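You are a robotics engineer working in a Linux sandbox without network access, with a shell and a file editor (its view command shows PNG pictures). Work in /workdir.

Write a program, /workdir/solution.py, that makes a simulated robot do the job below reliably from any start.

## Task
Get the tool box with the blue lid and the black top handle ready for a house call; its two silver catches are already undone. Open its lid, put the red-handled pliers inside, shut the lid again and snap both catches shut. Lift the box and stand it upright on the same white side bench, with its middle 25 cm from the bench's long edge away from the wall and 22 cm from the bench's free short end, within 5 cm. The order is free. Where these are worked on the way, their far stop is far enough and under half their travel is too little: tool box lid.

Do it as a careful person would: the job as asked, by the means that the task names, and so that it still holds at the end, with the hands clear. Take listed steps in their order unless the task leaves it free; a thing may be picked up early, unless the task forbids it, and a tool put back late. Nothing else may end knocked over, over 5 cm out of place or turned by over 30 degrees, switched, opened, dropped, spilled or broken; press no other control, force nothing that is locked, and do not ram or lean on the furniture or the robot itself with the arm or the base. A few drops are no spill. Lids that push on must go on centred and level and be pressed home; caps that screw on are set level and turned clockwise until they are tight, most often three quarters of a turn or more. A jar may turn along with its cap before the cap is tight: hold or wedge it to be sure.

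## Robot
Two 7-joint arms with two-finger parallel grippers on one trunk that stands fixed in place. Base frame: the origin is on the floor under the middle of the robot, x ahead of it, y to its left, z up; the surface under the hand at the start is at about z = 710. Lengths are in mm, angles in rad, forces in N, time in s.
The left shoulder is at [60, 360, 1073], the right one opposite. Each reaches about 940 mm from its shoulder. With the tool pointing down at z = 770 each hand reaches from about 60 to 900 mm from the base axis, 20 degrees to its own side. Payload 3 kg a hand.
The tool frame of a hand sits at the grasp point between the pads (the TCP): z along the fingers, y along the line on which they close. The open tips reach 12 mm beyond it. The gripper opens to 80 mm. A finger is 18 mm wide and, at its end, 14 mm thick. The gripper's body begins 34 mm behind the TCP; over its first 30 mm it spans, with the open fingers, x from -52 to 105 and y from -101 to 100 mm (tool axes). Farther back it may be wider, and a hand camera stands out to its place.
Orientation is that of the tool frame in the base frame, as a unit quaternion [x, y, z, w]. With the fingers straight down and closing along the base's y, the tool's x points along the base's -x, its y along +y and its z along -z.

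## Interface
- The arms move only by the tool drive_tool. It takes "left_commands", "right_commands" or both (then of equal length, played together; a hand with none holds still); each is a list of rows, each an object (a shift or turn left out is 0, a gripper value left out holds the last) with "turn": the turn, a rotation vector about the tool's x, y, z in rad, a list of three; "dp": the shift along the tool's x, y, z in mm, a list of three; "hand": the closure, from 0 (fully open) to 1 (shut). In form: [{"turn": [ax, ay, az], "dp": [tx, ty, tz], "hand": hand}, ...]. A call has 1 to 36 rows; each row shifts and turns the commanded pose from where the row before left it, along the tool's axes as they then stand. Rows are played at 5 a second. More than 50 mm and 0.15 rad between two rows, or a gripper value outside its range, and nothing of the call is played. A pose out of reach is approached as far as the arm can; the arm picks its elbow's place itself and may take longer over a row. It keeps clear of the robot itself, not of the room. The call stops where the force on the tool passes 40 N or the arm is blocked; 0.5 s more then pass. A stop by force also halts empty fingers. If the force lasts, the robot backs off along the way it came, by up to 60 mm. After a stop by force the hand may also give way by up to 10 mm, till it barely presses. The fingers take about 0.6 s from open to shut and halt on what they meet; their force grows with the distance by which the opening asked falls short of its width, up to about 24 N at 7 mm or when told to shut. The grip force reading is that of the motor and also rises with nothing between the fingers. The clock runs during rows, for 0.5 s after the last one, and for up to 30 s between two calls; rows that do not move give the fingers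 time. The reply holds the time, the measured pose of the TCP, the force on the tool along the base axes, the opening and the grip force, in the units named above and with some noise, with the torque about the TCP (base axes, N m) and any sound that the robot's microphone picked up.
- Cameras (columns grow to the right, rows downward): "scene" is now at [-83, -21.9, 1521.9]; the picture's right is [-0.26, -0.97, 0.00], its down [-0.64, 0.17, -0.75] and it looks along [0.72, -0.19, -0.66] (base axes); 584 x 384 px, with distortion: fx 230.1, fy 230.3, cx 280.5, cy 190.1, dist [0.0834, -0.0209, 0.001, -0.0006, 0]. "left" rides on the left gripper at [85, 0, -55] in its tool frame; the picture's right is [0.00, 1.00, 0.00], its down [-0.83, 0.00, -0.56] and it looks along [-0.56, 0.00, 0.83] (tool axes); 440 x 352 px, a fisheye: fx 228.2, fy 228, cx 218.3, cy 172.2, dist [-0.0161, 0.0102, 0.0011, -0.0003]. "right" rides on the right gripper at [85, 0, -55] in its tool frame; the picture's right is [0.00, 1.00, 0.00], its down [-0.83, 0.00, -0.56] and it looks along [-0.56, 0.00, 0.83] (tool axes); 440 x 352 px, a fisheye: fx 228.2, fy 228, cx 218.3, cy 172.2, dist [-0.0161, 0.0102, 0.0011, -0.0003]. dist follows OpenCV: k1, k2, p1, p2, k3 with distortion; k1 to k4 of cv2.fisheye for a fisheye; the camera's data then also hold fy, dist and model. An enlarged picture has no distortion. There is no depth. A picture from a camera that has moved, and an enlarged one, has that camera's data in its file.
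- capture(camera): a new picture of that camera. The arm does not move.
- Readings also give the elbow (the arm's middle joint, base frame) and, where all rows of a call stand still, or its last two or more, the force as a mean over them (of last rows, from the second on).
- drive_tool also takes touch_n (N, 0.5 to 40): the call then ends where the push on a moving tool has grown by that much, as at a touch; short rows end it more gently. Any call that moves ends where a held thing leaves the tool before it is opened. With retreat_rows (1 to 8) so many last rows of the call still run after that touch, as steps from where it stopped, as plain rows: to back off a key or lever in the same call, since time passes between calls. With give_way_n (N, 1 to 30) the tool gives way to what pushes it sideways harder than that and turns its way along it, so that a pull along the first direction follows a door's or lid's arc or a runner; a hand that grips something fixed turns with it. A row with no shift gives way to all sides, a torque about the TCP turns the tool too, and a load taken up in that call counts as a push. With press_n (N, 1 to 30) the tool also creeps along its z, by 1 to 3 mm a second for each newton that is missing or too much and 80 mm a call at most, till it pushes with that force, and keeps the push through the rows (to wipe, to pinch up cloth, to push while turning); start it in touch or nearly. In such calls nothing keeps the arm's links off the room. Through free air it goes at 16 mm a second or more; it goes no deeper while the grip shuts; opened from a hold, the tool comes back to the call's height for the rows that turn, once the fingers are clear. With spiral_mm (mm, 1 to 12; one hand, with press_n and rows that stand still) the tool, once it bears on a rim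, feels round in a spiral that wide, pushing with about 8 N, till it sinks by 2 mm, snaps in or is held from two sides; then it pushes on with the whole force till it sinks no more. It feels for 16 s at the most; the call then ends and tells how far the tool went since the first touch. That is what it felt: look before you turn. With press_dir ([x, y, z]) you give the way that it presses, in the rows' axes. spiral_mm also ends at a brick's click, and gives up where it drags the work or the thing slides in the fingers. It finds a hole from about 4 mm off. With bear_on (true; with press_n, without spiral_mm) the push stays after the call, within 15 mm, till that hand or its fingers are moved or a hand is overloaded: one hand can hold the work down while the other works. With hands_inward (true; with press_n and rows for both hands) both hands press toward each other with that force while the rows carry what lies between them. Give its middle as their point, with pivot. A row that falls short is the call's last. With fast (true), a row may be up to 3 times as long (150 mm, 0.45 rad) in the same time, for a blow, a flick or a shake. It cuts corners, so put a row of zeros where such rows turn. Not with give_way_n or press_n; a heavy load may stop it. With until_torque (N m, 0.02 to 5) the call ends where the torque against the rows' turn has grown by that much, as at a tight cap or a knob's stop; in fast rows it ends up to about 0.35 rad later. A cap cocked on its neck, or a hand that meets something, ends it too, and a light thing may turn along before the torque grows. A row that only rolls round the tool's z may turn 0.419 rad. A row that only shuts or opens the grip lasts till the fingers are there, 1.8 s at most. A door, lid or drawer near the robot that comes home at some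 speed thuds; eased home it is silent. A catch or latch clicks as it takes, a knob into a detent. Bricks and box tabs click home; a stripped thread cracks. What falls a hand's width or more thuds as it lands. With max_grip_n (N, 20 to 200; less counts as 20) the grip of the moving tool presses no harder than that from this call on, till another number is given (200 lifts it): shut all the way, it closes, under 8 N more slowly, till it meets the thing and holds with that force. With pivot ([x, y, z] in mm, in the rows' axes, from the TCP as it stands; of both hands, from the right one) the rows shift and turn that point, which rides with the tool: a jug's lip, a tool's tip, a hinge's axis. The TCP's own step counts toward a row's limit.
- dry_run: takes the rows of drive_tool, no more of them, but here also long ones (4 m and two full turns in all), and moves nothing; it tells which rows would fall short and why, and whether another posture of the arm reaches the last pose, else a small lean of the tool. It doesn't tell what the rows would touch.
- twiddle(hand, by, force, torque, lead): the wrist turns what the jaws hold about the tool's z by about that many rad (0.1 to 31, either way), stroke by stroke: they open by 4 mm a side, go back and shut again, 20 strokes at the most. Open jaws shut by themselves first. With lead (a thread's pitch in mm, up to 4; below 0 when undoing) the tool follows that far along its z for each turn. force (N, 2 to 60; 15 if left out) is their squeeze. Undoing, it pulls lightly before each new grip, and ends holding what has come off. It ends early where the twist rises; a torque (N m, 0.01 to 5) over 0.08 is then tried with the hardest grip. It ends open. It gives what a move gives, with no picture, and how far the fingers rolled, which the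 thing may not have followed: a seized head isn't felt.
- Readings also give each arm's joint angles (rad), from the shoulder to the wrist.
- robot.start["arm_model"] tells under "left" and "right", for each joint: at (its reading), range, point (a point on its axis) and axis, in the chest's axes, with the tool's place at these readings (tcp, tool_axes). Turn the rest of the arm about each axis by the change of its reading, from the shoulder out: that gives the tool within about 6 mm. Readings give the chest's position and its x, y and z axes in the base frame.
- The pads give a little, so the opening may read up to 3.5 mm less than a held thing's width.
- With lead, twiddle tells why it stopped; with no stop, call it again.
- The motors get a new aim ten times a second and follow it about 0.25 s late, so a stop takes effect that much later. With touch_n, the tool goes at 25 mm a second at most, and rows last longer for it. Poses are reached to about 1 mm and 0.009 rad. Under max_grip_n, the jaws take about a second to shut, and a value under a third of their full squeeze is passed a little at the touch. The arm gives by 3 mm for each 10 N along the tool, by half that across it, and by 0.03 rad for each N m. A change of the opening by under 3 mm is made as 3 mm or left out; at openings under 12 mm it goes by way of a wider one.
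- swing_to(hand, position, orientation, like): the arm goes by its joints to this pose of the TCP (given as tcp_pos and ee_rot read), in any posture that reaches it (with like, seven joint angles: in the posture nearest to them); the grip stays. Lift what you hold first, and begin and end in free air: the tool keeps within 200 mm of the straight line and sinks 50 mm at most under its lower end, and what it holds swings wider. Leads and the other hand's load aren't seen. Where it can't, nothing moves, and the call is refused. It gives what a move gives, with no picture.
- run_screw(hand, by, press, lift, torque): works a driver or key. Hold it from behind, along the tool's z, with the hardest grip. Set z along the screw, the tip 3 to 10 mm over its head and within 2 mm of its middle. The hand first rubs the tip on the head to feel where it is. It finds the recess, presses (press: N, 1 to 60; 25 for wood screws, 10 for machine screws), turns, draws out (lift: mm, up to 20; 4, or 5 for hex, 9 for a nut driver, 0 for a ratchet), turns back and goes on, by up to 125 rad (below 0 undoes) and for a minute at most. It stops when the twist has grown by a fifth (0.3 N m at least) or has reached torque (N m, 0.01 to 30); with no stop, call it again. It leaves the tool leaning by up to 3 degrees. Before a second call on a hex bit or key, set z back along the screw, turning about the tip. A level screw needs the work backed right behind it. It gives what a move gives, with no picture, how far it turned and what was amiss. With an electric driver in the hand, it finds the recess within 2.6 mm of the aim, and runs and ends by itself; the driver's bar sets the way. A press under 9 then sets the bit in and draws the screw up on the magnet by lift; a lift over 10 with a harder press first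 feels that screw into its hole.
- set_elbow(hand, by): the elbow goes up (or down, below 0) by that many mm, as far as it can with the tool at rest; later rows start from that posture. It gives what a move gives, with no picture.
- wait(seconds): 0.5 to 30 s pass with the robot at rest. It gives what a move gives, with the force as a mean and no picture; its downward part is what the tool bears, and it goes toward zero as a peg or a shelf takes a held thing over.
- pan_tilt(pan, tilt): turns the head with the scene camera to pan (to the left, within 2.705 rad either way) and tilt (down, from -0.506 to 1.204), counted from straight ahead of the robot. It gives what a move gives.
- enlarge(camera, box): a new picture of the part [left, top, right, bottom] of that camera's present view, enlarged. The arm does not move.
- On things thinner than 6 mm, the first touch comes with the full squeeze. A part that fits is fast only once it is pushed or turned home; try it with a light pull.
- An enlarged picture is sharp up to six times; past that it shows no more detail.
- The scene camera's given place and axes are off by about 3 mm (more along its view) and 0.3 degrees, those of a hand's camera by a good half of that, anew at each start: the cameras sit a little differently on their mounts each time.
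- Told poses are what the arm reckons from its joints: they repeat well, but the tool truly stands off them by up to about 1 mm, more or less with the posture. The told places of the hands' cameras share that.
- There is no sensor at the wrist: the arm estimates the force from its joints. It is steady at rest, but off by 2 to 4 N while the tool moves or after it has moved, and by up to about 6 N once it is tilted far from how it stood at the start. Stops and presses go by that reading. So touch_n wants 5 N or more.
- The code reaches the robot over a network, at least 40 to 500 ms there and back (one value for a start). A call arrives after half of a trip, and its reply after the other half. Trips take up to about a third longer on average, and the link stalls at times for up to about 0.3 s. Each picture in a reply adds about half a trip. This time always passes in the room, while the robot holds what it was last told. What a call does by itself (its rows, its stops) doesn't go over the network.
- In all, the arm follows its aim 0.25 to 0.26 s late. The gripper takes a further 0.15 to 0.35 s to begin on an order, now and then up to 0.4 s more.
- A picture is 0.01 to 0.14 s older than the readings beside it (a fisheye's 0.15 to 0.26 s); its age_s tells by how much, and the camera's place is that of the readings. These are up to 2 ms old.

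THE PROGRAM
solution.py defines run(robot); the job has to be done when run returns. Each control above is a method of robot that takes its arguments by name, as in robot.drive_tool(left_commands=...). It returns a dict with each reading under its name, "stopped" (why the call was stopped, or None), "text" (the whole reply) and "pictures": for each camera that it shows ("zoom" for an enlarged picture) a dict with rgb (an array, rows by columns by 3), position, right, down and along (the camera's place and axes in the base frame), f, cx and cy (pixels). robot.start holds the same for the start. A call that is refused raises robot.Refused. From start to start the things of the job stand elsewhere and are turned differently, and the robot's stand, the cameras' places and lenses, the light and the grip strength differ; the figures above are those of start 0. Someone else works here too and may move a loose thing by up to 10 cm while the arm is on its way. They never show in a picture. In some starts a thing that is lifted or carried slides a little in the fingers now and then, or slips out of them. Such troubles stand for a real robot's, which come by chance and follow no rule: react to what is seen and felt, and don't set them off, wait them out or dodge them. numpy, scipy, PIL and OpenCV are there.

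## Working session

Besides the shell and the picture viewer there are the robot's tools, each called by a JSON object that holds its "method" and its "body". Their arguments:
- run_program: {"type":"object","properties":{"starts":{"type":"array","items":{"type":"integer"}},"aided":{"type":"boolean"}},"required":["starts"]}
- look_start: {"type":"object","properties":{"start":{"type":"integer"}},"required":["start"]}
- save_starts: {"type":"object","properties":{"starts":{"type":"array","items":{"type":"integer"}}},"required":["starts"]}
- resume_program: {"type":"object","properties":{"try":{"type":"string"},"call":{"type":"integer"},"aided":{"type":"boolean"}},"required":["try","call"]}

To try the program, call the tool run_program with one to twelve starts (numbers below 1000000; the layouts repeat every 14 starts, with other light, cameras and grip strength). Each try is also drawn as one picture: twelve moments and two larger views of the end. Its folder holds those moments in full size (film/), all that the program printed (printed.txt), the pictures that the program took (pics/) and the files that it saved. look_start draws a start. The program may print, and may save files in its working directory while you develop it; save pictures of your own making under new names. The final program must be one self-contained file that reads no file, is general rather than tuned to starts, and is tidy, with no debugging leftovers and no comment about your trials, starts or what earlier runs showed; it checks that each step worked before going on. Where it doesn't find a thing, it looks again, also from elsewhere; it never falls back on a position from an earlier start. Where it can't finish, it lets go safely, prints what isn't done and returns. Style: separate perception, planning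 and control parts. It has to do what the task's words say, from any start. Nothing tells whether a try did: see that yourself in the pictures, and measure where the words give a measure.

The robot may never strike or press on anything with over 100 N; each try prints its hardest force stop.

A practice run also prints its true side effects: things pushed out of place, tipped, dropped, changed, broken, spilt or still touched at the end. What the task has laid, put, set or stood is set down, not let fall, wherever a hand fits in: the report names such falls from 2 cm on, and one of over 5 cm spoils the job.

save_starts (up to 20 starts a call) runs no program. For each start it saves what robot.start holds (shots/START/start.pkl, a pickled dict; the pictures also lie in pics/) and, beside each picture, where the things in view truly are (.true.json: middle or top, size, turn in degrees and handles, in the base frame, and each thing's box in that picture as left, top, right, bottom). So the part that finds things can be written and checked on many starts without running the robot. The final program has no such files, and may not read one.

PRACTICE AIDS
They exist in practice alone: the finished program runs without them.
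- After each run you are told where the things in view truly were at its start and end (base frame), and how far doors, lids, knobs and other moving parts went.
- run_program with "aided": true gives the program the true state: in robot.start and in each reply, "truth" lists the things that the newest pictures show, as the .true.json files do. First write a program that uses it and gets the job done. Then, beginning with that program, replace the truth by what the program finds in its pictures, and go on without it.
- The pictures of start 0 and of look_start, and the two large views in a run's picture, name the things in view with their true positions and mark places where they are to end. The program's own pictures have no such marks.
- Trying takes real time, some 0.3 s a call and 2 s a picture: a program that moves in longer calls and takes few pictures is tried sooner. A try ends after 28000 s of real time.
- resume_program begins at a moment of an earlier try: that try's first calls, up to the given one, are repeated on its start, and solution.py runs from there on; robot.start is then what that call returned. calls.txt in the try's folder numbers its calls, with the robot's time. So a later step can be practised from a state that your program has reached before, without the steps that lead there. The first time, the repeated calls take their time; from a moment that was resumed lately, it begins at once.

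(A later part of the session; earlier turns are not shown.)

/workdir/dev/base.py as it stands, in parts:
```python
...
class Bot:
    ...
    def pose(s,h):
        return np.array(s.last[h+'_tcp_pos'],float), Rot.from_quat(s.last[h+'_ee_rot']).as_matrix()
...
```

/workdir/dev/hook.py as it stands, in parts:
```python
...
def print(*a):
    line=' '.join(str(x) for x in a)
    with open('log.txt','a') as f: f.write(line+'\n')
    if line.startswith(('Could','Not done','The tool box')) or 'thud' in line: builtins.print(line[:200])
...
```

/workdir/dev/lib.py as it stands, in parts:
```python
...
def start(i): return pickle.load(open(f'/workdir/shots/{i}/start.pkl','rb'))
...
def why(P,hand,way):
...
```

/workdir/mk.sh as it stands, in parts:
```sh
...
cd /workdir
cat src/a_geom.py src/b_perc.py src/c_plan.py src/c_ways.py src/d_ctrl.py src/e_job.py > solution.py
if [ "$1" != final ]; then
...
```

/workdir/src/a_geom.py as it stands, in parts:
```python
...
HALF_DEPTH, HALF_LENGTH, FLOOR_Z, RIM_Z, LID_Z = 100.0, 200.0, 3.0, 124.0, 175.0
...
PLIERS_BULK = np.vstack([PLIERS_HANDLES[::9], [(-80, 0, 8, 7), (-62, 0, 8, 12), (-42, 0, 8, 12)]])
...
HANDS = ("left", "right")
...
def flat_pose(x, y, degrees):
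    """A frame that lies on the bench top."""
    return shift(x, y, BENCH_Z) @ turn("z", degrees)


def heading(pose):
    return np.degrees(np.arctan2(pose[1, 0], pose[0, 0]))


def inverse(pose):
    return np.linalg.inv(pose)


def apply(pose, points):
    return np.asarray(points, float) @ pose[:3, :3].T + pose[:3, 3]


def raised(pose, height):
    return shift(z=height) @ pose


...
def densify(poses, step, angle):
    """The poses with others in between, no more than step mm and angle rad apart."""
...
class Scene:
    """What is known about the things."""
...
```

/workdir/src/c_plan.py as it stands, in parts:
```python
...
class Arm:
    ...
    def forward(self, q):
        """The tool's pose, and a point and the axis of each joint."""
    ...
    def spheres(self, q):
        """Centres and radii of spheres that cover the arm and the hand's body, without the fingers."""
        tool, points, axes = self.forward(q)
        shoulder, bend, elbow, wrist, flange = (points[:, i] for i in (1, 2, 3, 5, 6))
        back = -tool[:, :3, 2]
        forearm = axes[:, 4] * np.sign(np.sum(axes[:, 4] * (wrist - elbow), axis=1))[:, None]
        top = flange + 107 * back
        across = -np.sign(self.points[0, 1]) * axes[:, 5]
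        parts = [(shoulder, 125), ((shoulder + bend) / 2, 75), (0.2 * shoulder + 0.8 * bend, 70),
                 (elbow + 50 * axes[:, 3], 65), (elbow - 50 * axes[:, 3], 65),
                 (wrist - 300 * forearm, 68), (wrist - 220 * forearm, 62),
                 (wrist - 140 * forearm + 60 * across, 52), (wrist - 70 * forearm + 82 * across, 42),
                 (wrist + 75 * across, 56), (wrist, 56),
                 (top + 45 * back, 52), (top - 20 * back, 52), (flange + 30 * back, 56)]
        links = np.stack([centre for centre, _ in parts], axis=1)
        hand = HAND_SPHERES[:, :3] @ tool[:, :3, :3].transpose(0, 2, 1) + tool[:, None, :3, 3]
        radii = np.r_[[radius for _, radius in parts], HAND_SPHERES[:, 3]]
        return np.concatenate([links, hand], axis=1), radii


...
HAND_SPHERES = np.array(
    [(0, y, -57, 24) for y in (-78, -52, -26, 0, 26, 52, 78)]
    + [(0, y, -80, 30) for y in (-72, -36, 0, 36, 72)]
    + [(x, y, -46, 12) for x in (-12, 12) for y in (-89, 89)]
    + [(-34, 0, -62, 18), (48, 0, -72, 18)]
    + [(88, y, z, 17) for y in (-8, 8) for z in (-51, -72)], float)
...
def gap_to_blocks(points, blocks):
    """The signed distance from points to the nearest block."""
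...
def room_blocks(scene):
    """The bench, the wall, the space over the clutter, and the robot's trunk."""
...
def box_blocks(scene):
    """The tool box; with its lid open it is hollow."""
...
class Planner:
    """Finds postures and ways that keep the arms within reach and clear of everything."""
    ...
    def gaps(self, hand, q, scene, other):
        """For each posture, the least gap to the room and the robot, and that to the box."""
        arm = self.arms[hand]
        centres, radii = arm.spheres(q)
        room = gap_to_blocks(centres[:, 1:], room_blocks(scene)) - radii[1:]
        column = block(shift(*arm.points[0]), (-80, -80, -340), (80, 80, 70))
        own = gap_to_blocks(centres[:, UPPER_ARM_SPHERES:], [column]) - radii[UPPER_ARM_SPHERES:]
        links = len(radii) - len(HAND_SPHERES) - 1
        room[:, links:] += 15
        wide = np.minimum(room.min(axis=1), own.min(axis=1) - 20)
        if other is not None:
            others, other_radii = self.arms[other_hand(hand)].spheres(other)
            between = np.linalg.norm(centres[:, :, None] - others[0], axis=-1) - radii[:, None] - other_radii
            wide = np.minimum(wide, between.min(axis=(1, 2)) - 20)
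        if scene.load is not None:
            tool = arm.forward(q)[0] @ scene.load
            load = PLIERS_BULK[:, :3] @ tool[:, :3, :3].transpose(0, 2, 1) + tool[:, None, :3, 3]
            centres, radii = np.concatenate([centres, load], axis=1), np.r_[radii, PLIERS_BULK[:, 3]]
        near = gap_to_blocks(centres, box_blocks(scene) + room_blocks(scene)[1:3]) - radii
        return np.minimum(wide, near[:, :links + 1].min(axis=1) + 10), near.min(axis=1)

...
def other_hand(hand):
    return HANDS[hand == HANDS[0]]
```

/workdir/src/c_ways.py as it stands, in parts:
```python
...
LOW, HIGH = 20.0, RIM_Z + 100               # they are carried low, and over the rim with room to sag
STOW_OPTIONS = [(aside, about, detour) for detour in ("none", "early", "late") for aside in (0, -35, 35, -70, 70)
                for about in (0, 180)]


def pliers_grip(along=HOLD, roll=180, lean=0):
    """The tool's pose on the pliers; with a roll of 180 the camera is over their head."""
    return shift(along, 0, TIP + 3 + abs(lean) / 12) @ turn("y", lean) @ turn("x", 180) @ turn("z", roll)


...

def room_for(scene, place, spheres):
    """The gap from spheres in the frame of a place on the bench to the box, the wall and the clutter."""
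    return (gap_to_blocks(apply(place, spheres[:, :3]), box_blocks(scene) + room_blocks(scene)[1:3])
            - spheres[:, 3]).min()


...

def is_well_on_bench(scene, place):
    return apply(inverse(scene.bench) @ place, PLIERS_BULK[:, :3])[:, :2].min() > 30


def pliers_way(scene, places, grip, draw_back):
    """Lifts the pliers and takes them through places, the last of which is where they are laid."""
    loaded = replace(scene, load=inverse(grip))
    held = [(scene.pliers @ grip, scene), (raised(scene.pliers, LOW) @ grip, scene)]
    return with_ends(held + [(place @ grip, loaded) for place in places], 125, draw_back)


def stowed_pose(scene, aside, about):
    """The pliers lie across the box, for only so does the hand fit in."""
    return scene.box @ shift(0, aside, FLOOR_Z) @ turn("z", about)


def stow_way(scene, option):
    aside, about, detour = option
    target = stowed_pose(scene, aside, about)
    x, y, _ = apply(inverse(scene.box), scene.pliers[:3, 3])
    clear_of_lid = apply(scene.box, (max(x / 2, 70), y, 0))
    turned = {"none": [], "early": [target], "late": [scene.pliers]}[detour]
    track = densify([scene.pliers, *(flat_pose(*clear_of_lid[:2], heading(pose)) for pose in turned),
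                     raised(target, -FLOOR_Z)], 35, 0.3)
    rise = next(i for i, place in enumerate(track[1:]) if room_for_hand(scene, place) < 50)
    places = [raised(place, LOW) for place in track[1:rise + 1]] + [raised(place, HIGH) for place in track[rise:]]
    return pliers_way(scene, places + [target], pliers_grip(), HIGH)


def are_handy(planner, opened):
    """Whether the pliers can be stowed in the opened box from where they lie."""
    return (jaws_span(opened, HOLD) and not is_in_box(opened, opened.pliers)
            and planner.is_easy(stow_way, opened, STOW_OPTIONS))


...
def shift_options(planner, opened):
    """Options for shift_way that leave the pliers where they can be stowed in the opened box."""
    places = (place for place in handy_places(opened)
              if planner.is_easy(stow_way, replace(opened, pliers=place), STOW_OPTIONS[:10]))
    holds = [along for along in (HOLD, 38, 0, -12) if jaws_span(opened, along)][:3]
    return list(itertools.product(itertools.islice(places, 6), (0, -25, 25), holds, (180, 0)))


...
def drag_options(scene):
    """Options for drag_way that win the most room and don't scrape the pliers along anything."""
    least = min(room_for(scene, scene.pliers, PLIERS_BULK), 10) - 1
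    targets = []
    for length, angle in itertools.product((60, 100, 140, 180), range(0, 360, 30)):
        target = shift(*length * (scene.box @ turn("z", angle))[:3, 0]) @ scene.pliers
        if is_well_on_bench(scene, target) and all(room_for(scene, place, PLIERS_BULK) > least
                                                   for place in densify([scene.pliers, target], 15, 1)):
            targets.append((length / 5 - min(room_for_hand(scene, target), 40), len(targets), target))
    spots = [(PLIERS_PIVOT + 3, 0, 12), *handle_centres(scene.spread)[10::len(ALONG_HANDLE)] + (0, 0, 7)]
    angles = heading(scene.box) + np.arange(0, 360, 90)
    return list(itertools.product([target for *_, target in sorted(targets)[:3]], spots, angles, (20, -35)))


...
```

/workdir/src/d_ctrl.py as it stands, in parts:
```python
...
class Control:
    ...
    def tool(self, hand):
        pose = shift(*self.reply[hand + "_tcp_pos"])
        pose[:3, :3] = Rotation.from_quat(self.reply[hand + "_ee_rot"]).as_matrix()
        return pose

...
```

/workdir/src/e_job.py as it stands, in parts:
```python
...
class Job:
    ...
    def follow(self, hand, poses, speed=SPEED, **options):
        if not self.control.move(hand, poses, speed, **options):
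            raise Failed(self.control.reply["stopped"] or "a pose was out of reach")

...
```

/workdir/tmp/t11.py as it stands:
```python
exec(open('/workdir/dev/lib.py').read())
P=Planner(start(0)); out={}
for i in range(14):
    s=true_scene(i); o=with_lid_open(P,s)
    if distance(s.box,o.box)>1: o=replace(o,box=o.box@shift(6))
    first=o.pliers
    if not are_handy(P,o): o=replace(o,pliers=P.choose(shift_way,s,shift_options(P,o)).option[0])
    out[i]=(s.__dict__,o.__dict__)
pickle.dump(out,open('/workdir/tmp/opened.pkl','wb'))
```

View /workdir/tmp/v.png

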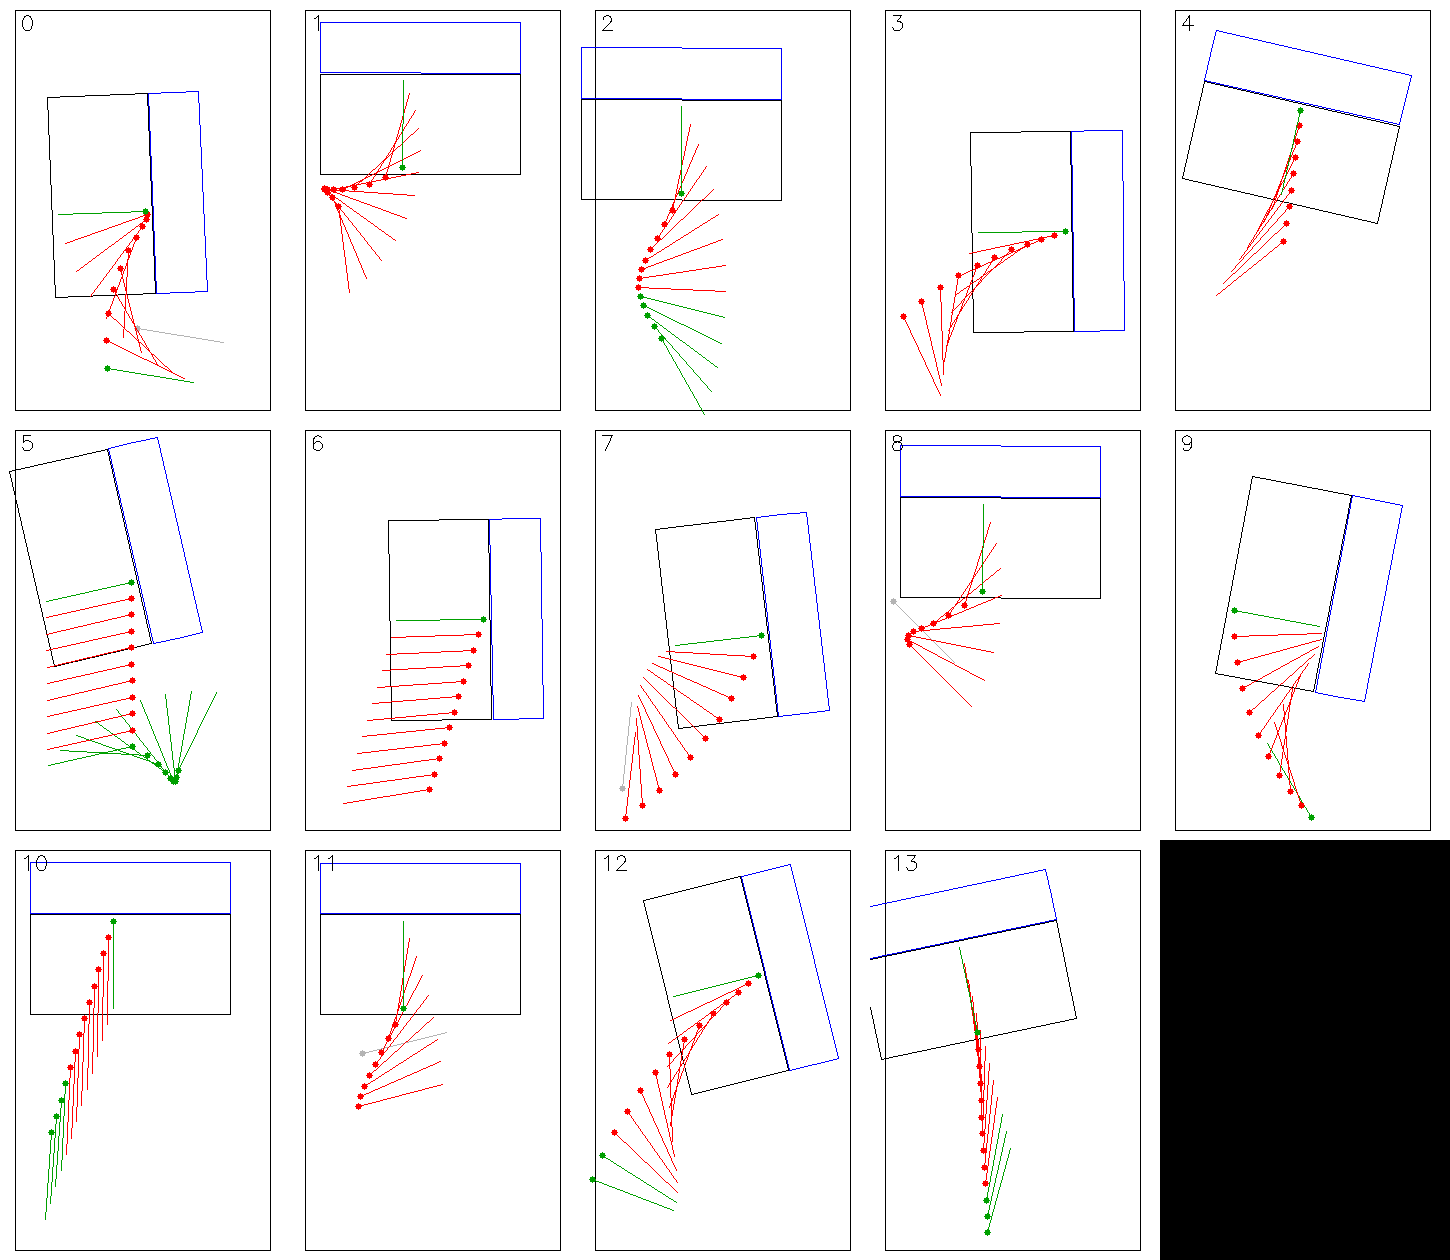

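```bash
cd /workdir && cp -r src tmp/src_046 && python3 - <<'P'
s=open('src/c_ways.py').read()
s=s.replace('''STOW_OPTIONS = [(aside, about, detour) for detour in ("none", "early", "late") for aside in (0, -35, 35, -70, 70)
                for about in (0, 180)]
''','''BOUNCE = 280.0                              # how far they may travel if they slip out from up there
STOW_OPTIONS = [(aside, about, caution) for caution in (1, 0) for aside in (0, -35, 35, -70, 70) for about in (0, 180)]
''')
a=s.index("def room_for(scene"); b=s.index("def is_well_on_bench")
s=s[:a]+'''def room_for(scene, places, spheres):
    """The gap from spheres in the frame of a place, or of each of many, to the box, the wall and the clutter."""
    return (gap_to_blocks(apply_each(np.array(places), spheres[:, :3]), box_blocks(scene) + room_blocks(scene)[1:3])
            - spheres[:, 3]).min(axis=-1)


def room_for_hand(scene, places):
    """The gap that is left round a hand that holds the pliers at a place, or at each of many."""
    hand = np.column_stack([apply(pliers_grip(), HAND_SPHERES[:, :3]), HAND_SPHERES[:, 3]])
    return room_for(scene, places, np.vstack([hand, PLIERS_BULK]))


'''+s[b:]
a=s.index("def stow_way(scene"); b=s.index("def are_handy")
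s=s[:a]+'''def lifting_places(scene, target, caution):
    """Roomy places at which to lift the pliers on their way to a target, the best first.

    With caution, these are the ones far from the bench's edges and the clutter.
    """
    turning = heading(inverse(scene.pliers) @ target)
    grid = list(itertools.product(range(60, 480, 30), range(60, 600, 30), [0]))
    places = np.array([flat_pose(x, y, heading(scene.pliers) + share * turning)
                       for x, y, _ in apply(scene.bench, grid) for share in (1, 0.5, 0)])
    places = np.array([*places[room_for_hand(scene, places) > 25], scene.pliers])
    x, y, _ = apply(inverse(scene.bench), places[:, :3, 3]).T
    to_edge = np.min([x, y, scene.free_length + 80 - x], axis=0)
    to_target, to_pliers = (np.linalg.norm(places[:, :3, 3] - pose[:3, 3], axis=1) for pose in (target, scene.pliers))
    risk = caution * np.maximum(0, BOUNCE - to_edge) + 0.3 * to_target + 0.1 * to_pliers
    return places[np.argsort(risk, kind="stable")]


def stow_way(scene, option):
    aside, about, caution = option
    target = stowed_pose(scene, aside, about)
    least = min(room_for_hand(scene, [scene.pliers, target]).min(), 15) - 1
    for place in (*lifting_places(scene, target, caution)[:60], scene.pliers):
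        track = densify([raised(scene.pliers, LOW), raised(place, LOW), raised(place, HIGH),
                         raised(target, HIGH - FLOOR_Z)], 35, 0.3)
        if room_for_hand(scene, track).min() > least:
            break
    return pliers_way(scene, track[1:] + [target], pliers_grip(), HIGH)


'''+s[b:]
s=s.replace('''        if is_well_on_bench(scene, target) and all(room_for(scene, place, PLIERS_BULK) > least
                                                   for place in densify([scene.pliers, target], 15, 1)):
''','''        track = densify([scene.pliers, target], 15, 1)
        if is_well_on_bench(scene, target) and room_for(scene, track, PLIERS_BULK).min() > least:
''')
open('src/c_ways.py','w').write(s)
s=open('src/a_geom.py').read()
s=s.replace('''def raised(pose''','''def apply_each(poses, points):
    """The points as each of many poses places them."""
    return np.asarray(points, float) @ poses[..., :3, :3].swapaxes(-1, -2) + poses[..., None, :3, 3]


def raised(pose''')
open('src/a_geom.py','w').write(s)
s=open('src/c_plan.py').read()
s=s.replace("hand = HAND_SPHERES[:, :3] @ tool[:, :3, :3].transpose(0, 2, 1) + tool[:, None, :3, 3]","hand = apply_each(tool, HAND_SPHERES[:, :3])")
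s=s.replace('''            tool = arm.forward(q)[0] @ scene.load
            load = PLIERS_BULK[:, :3] @ tool[:, :3, :3].transpose(0, 2, 1) + tool[:, None, :3, 3]
''','''            load = apply_each(arm.forward(q)[0] @ scene.load, PLIERS_BULK[:, :3])
''')
s=s.replace('''        tool = arm.forward(q)[0]
        tips = np.array([(0, -45, 0), (0, 45, 0)]) @ tool[:, :3, :3].transpose(0, 2, 1) + tool[:, None, :3, 3]
''','''        tips = apply_each(arm.forward(q)[0], [(0, -45, 0), (0, 45, 0)])
''')
open('src/c_plan.py','w').write(s)
P
export OMP_NUM_THREADS=1 OPENBLAS_NUM_THREADS=1; python3 tmp/t11.py && python3 tmp/t12.py
```

```text
0 right 1.7 (0, 180, 1) edge 90 high len 320 4s
1 left 1.9 (-35, 180, 0) edge 77 high len 350 6s
2 left 1.5 (0, 180, 1) edge 212 high len 350 7s
3 left 1.7 (0, 0, 1) edge 90 high len 320 7s
4 left 1.7 (0, 0, 1) edge 234 high len 360 7s
5 right 3.1 (70, 0, 1) edge 196 high len 310 6s
6 left 1.9 (0, 0, 1) edge 150 high len 250 8s
7 right 1.8 (35, 0, 1) edge 120 high len 280 7s
8 left 1.6 (-35, 180, 1) edge 228 high len 340 6s
9 right 1.8 (70, 180, 1) edge 180 high len 290 7s
10 left 1.7 (-35, 0, 1) edge 228 high len 340 7s
11 left 1.7 (-35, 0, 1) edge 228 high len 340 7s
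12 left 2.0 (0, 0, 0) edge 60 high len 330 5s
13 left 2.0 (0, 180, 0) edge 187 high len 310 7s
```

View /workdir/tmp/v.png

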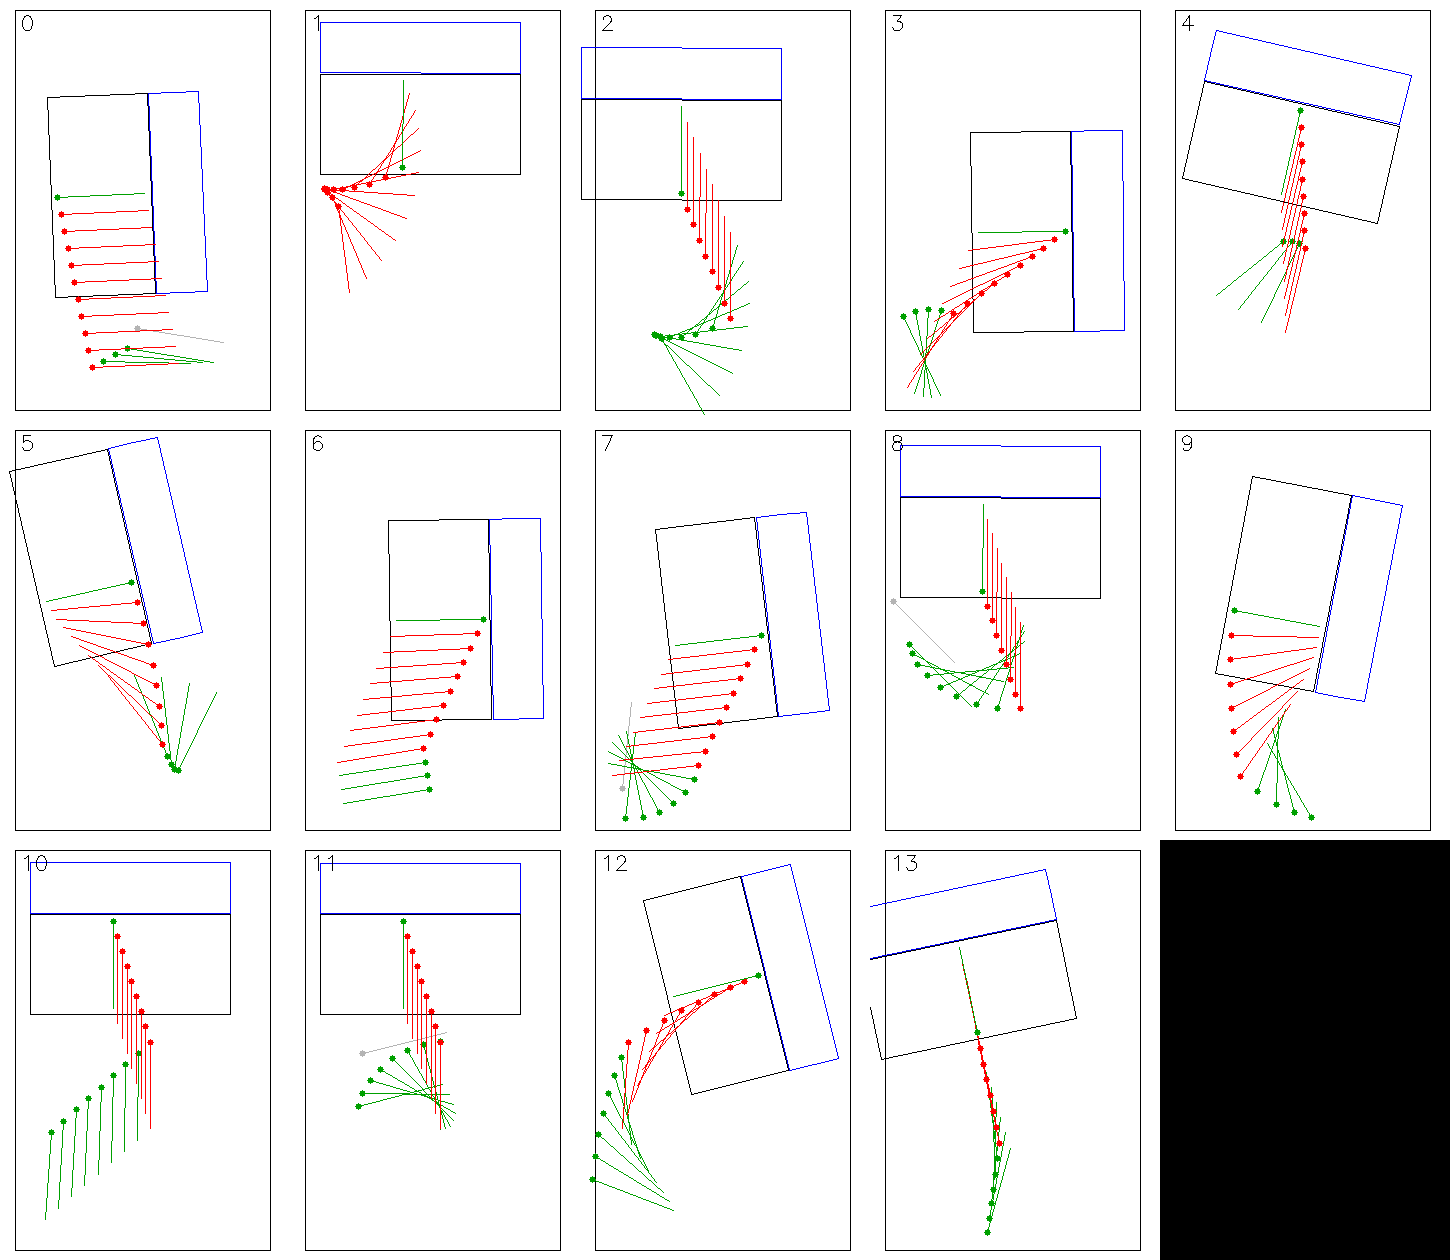

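```bash
cd /workdir && cat > tmp/t13.py <<'P'
exec(open('/workdir/dev/lib.py').read())
P=Planner(start(0)); D=pickle.load(open('/workdir/tmp/opened.pkl','rb'))
for i in (1,12,13,0):
    s,o=[Scene(**d) for d in D[i]]
    for opt in STOW_OPTIONS[:10]:
        w=stow_way(o,opt); T=next(q for q,_ in w[2:] if q[2,3]>800)@inverse(pliers_grip())
        ps=[P.follow(h,w,P.parked[other_hand(h)]) for h in HANDS]
        print(i,opt,apply(inverse(o.bench),T[:3,3])[:2],[p and round(p.cost,1) for p in ps], '' if any(ps) else why(P,'left',w)[:110])
P
export OMP_NUM_THREADS=1 OPENBLAS_NUM_THREADS=1; python3 tmp/t13.py
```

```text
1 (0, 0, 1) [270. 330.] [np.float64(2.3), np.float64(2.2)] 
1 (0, 180, 1) [270. 330.] [np.float64(2.4), None] 
1 (-35, 0, 1) [270. 330.] [np.float64(2.3), np.float64(2.2)] 
1 (-35, 180, 1) [270. 330.] [np.float64(2.1), None] 
1 (35, 0, 1) [270. 330.] [None, np.float64(2.2)] 
1 (35, 180, 1) [270. 330.] [None, None] seg 25/29 arrived False M [0.08, 127.68, 76.38] box sph 30:105 room sph 14:143 q [ 0.5  1.1  0.   0.7 -0.   1.
1 (-70, 0, 1) [270. 330.] [np.float64(2.3), np.float64(2.2)] 
1 (-70, 180, 1) [270. 330.] [np.float64(2.1), None] 
1 (70, 0, 1) [270. 330.] [None, np.float64(2.5)] 
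1 (70, 180, 1) [270. 330.] [None, None] seg 22/29 arrived True M [-0.05, 134.8, 101.61] box sph 20:149 room sph 14:120 q [ 0.6  1.2  0.1  0.5 -0.1  1.
12 (0, 0, 1) [360. 240.] [None, None] seg 11/29 arrived False M [-0.31, 84.19, 18.85] box sph 33:22 room sph 20:69 q [ 0.8  1.6  0.   0.3 -0.   1.3 
12 (0, 180, 1) [360. 240.] [None, None] seg 10/29 arrived False M [0.05, 87.08, 33.42] box sph 29:33 room sph 14:72 q [ 0.9  1.4 -0.1  0.6  0.1  1.1 -
12 (-35, 0, 1) [360. 240.] [None, None] seg 11/30 arrived False M [-0.31, 84.19, 18.85] box sph 33:22 room sph 20:69 q [ 0.8  1.6  0.   0.3 -0.   1.3 
12 (-35, 180, 1) [360. 240.] [None, None] seg 10/30 arrived False M [0.05, 87.08, 33.42] box sph 29:33 room sph 14:72 q [ 0.9  1.4 -0.1  0.6  0.1  1.1 -
12 (35, 0, 1) [360. 240.] [None, None] seg 11/28 arrived False M [-0.31, 84.19, 18.85] box sph 33:22 room sph 20:69 q [ 0.8  1.6  0.   0.3 -0.   1.3 
12 (35, 180, 1) [360. 240.] [None, None] seg 10/28 arrived False M [0.05, 87.08, 33.42] box sph 29:33 room sph 14:72 q [ 0.9  1.4 -0.1  0.6  0.1  1.1 -
12 (-70, 0, 1) [360. 240.] [None, None] seg 11/31 arrived False M [-0.31, 84.19, 18.85] box sph 33:22 room sph 20:69 q [ 0.8  1.6  0.   0.3 -0.   1.3 
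12 (-70, 180, 1) [360. 240.] [None, None] seg 10/31 arrived False M [0.05, 87.08, 33.42] box sph 29:33 room sph 14:72 q [ 0.9  1.4 -0.1  0.6  0.1  1.1 -
12 (70, 0, 1) [360. 240.] [None, None] seg 11/27 arrived False M [-0.31, 84.19, 18.85] box sph 33:22 room sph 20:69 q [ 0.8  1.6  0.   0.3 -0.   1.3 
12 (70, 180, 1) [360. 240.] [None, np.float64(3.9)] 
13 (0, 0, 1) [270. 270.] [np.float64(3.6), None] 
13 (0, 180, 1) [270. 300.] [np.float64(3.0), None] 
13 (-35, 0, 1) [270. 270.] [np.float64(3.6), None] 
13 (-35, 180, 1) [270. 300.] [np.float64(3.0), None] 
13 (35, 0, 1) [270. 270.] [np.float64(3.6), None] 
13 (35, 180, 1) [270. 300.] [None, None] seg 22/24 arrived True M [0.03, 31.21, 9.75] box sph 33:16 room sph 20:52 q [ 0.3  1.4  0.1  0.6 -0.1  1.1  1.
13 (-70, 0, 1) [270. 270.] [np.float64(3.7), None] 
13 (-70, 180, 1) [270. 300.] [np.float64(3.0), None] 
13 (70, 0, 1) [270. 270.] [None, None] seg 23/28 arrived True M [0.03, 168.91, 101.72] box sph 32:127 room sph 27:154 q [ 0.5  1.1  0.   0.6 -0.   1.
13 (70, 180, 1) [270. 300.] [None, None] seg 18/24 arrived True M [0.01, 172.56, 100.71] box sph 20:150 room sph 28:158 q [ 0.5  1.1 -0.1  0.6  0.1  1.
0 (0, 0, 1) [270. 120.] [None, None] seg 1/26 arrived True M [0.06, 84.03, 28.4] box sph 29:28 room sph 20:111 q [ 0.9  1.3 -0.1  0.7  0.1  1.2 -0.
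0 (0, 180, 1) [240.  90.] [None, np.float64(1.6)] 
0 (-35, 0, 1) [270. 120.] [None, None] seg 1/27 arrived True M [0.06, 84.03, 28.4] box sph 29:28 room sph 20:111 q [ 0.9  1.3 -0.1  0.7  0.1  1.2 -0.
0 (-35, 180, 1) [240.  90.] [None, None] seg 1/25 arrived True M [0.06, 84.03, 28.4] box sph 29:28 room sph 20:111 q [ 0.9  1.3 -0.1  0.7  0.1  1.2 -0.
0 (35, 0, 1) [270. 120.] [None, None] seg 1/25 arrived True M [0.06, 84.03, 28.4] box sph 29:28 room sph 20:111 q [ 0.9  1.3 -0.1  0.7  0.1  1.2 -0.
0 (35, 180, 1) [240.  90.] [None, np.float64(1.6)] 
0 (-70, 0, 1) [270. 120.] [None, None] seg 1/28 arrived True M [0.06, 84.03, 28.4] box sph 29:28 room sph 20:111 q [ 0.9  1.3 -0.1  0.7  0.1  1.2 -0.
0 (-70, 180, 1) [240.  90.] [None, None] seg 1/26 arrived True M [0.06, 84.03, 28.4] box sph 29:28 room sph 20:111 q [ 0.9  1.3 -0.1  0.7  0.1  1.2 -0.
0 (70, 0, 1) [270. 120.] [None, None] seg 1/24 arrived True M [0.06, 84.03, 28.4] box sph 29:28 room sph 20:111 q [ 0.9  1.3 -0.1  0.7  0.1  1.2 -0.
0 (70, 180, 1) [240.  90.] [None, np.float64(1.6)] 
```

```bash
cd /workdir && python3 - <<'P'
s=open('src/c_ways.py').read()
s=s.replace('''BOUNCE = 280.0                              # how far they may travel if they slip out from up there
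STOW_OPTIONS = [(aside, about, caution) for caution in (1, 0) for aside in (0, -35, 35, -70, 70) for about in (0, 180)]
''','''STOW_OPTIONS = [(aside, about, inset) for inset in (260, 200, 150, 100) for aside in (0, -35, 35, -70, 70)
                for about in (0, 180)]
''')
s=s.replace("def lifting_places(scene, target, caution):","def lifting_places(scene, target, inset):")
s=s.replace("    With caution, these are the ones far from the bench's edges and the clutter.\n","    They should be so far in from the bench's edges, over which the pliers could bounce if they slipped.\n")
s=s.replace("risk = caution * np.maximum(0, BOUNCE - to_edge)","risk = np.maximum(0, inset - to_edge)")
s=s.replace("aside, about, caution = option","aside, about, inset = option").replace("lifting_places(scene, target, caution)[:60]","lifting_places(scene, target, inset)[:60]")
s=s.replace("STOW_OPTIONS[:10]))","STOW_OPTIONS[-10:]))")
s=s.replace("0.3 * to_target + 0.1 * to_pliers","0.2 * to_target + 0.15 * to_pliers")
open('src/c_ways.py','w').write(s)
P
export OMP_NUM_THREADS=1 OPENBLAS_NUM_THREADS=1; python3 tmp/t11.py && python3 tmp/t12.py
```

```text
0 right 1.7 (0, 180, 260) edge 90 high len 320 9s
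1 left 1.9 (0, 0, 200) edge 210 high len 320 11s
2 left 1.5 (0, 180, 260) edge 212 high len 350 11s
3 left 1.7 (0, 0, 260) edge 90 high len 320 13s
4 left 1.7 (0, 0, 260) edge 234 high len 360 13s
5 right 3.1 (70, 0, 260) edge 212 high len 310 13s
6 left 1.9 (0, 0, 260) edge 150 high len 250 15s
7 right 1.8 (35, 0, 260) edge 120 high len 280 13s
8 left 1.6 (-35, 180, 260) edge 228 high len 340 12s
9 right 1.8 (70, 180, 260) edge 180 high len 290 14s
10 left 1.7 (-35, 0, 260) edge 228 high len 340 14s
11 left 1.6 (-35, 180, 260) edge 228 high len 340 13s
12 left 1.7 (0, 0, 260) edge 210 high len 300 12s
13 left 2.0 (0, 180, 200) edge 187 high len 310 13s
```

View /workdir/tmp/v.png

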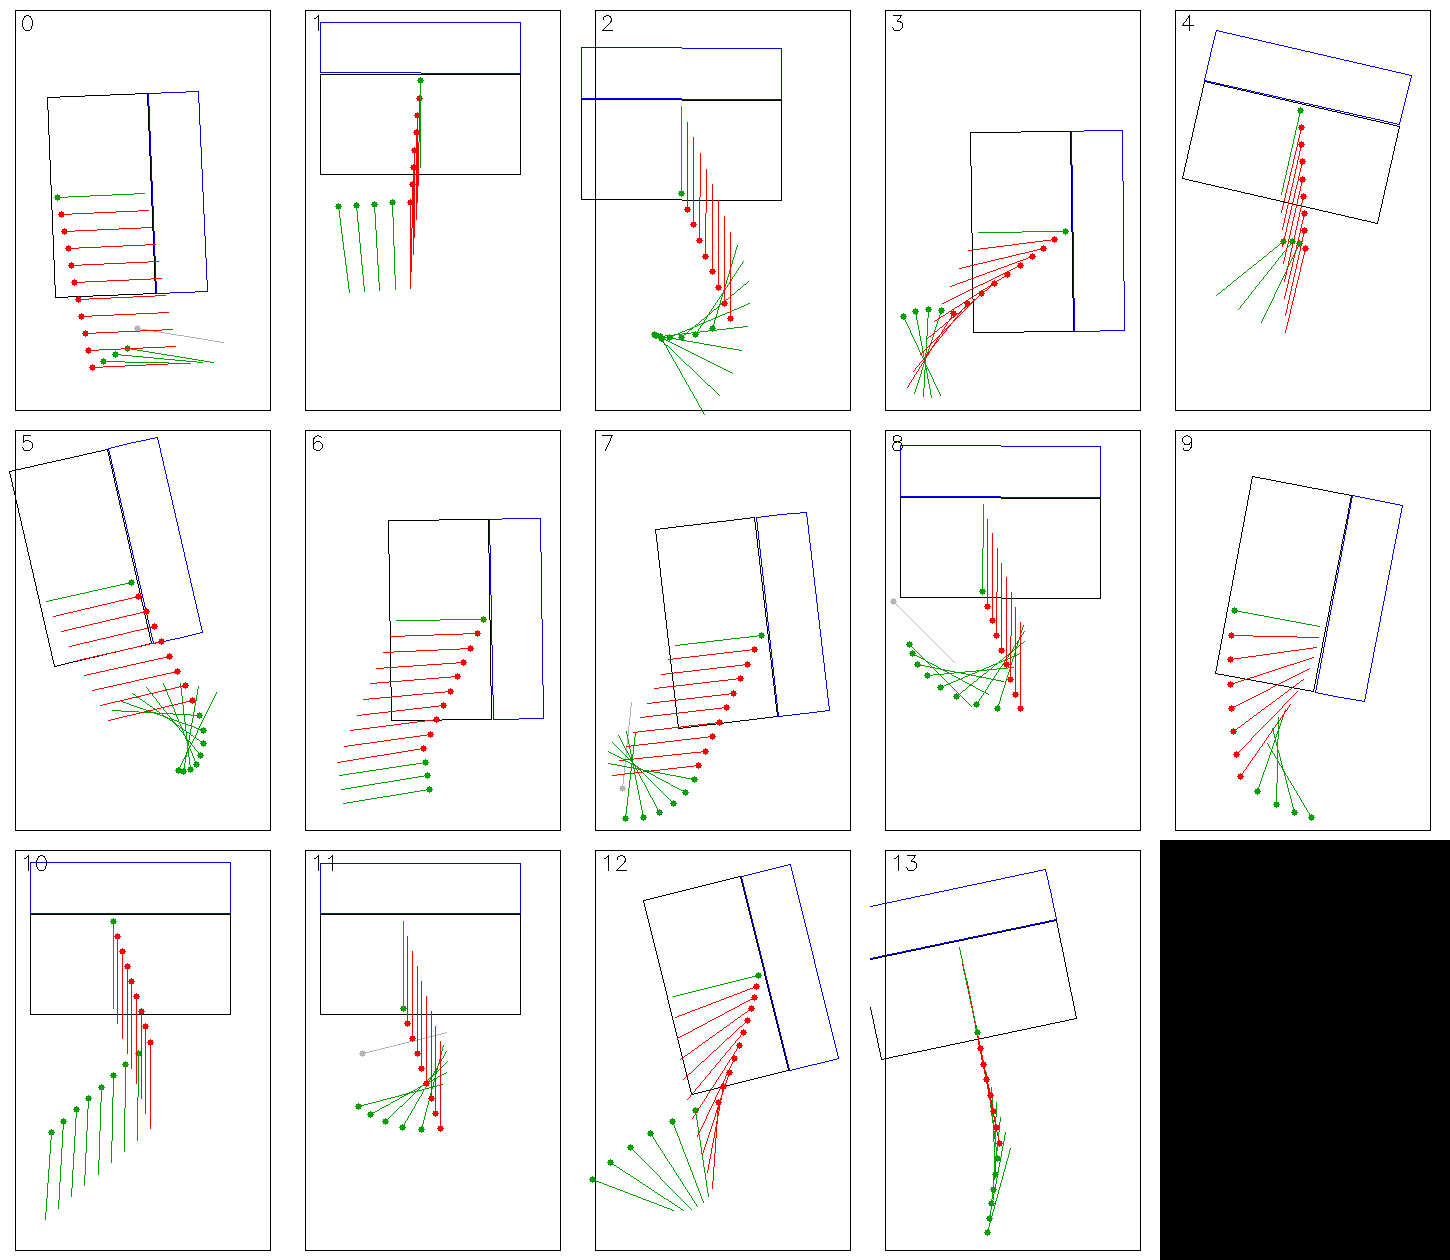

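```bash
cd /workdir && ls && wc -l src/* && cat tmp/r2.py && ls runs | tail -30
```

```text
dev
mk.sh
pics
runs
shots
solution.py
src
start0
tmp
  181 src/a_geom.py
  565 src/b_perc.py
  253 src/c_plan.py
  268 src/c_ways.py
   90 src/d_ctrl.py
  258 src/e_job.py
 1615 total
exec(open('/workdir/dev/lib.py').read())
def pic(d,n):
    j=json.load(open(f'{d}/pics/{n}.json')); j['rgb']=np.array(Image.open(f'{d}/pics/{n}.png').convert('RGB')); return j
def views(d):
    gains={c:white_balance(pic(d,'000_'+c)) for c in ('scene','left','right')}
    names=sorted(os.path.basename(f)[:-4] for f in glob.glob(d+'/pics/*.png') if not os.path.basename(f).startswith('000'))
    def V(n):
        c=n.split('_')[1]; c='scene' if c=='zoom' else c
        return View(c,pic(d,n),gains[c])
    return names,V
if __name__=='__main__':
  for d in sys.argv[1:]:
    i=int(d.split('start')[1].strip('/'))%14
    names,V=views(d); g=guess_box(V(names[0]),NOWHERE,[0],range(0,180,5)); s=fit_box_either_way(V(names[1]),g)
    if s is None: print(d,'nobox'); continue
    b=find_bench(V(names[2]),s.box); s=replace(s,bench=b); fl=find_free_length(V(names[2]),s)
    print(d,i,'box',err(true_scene(i).box,s.box),'bench',err(true_bench(i),b),'free',fl)
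041_start130
041_start131
042_start124
042_start126
042_start128
042_start130
042_start131
043_start210
043_start211
043_start212
043_start213
043_start214
043_start215
043_start216
045_start213
046_start217
046_start218
046_start219
046_start220
046_start221
046_start222
046_start223
046_start227
046_start230
046_start236
047_start218
048_start236
049_start230
050_start236
051_start236
```

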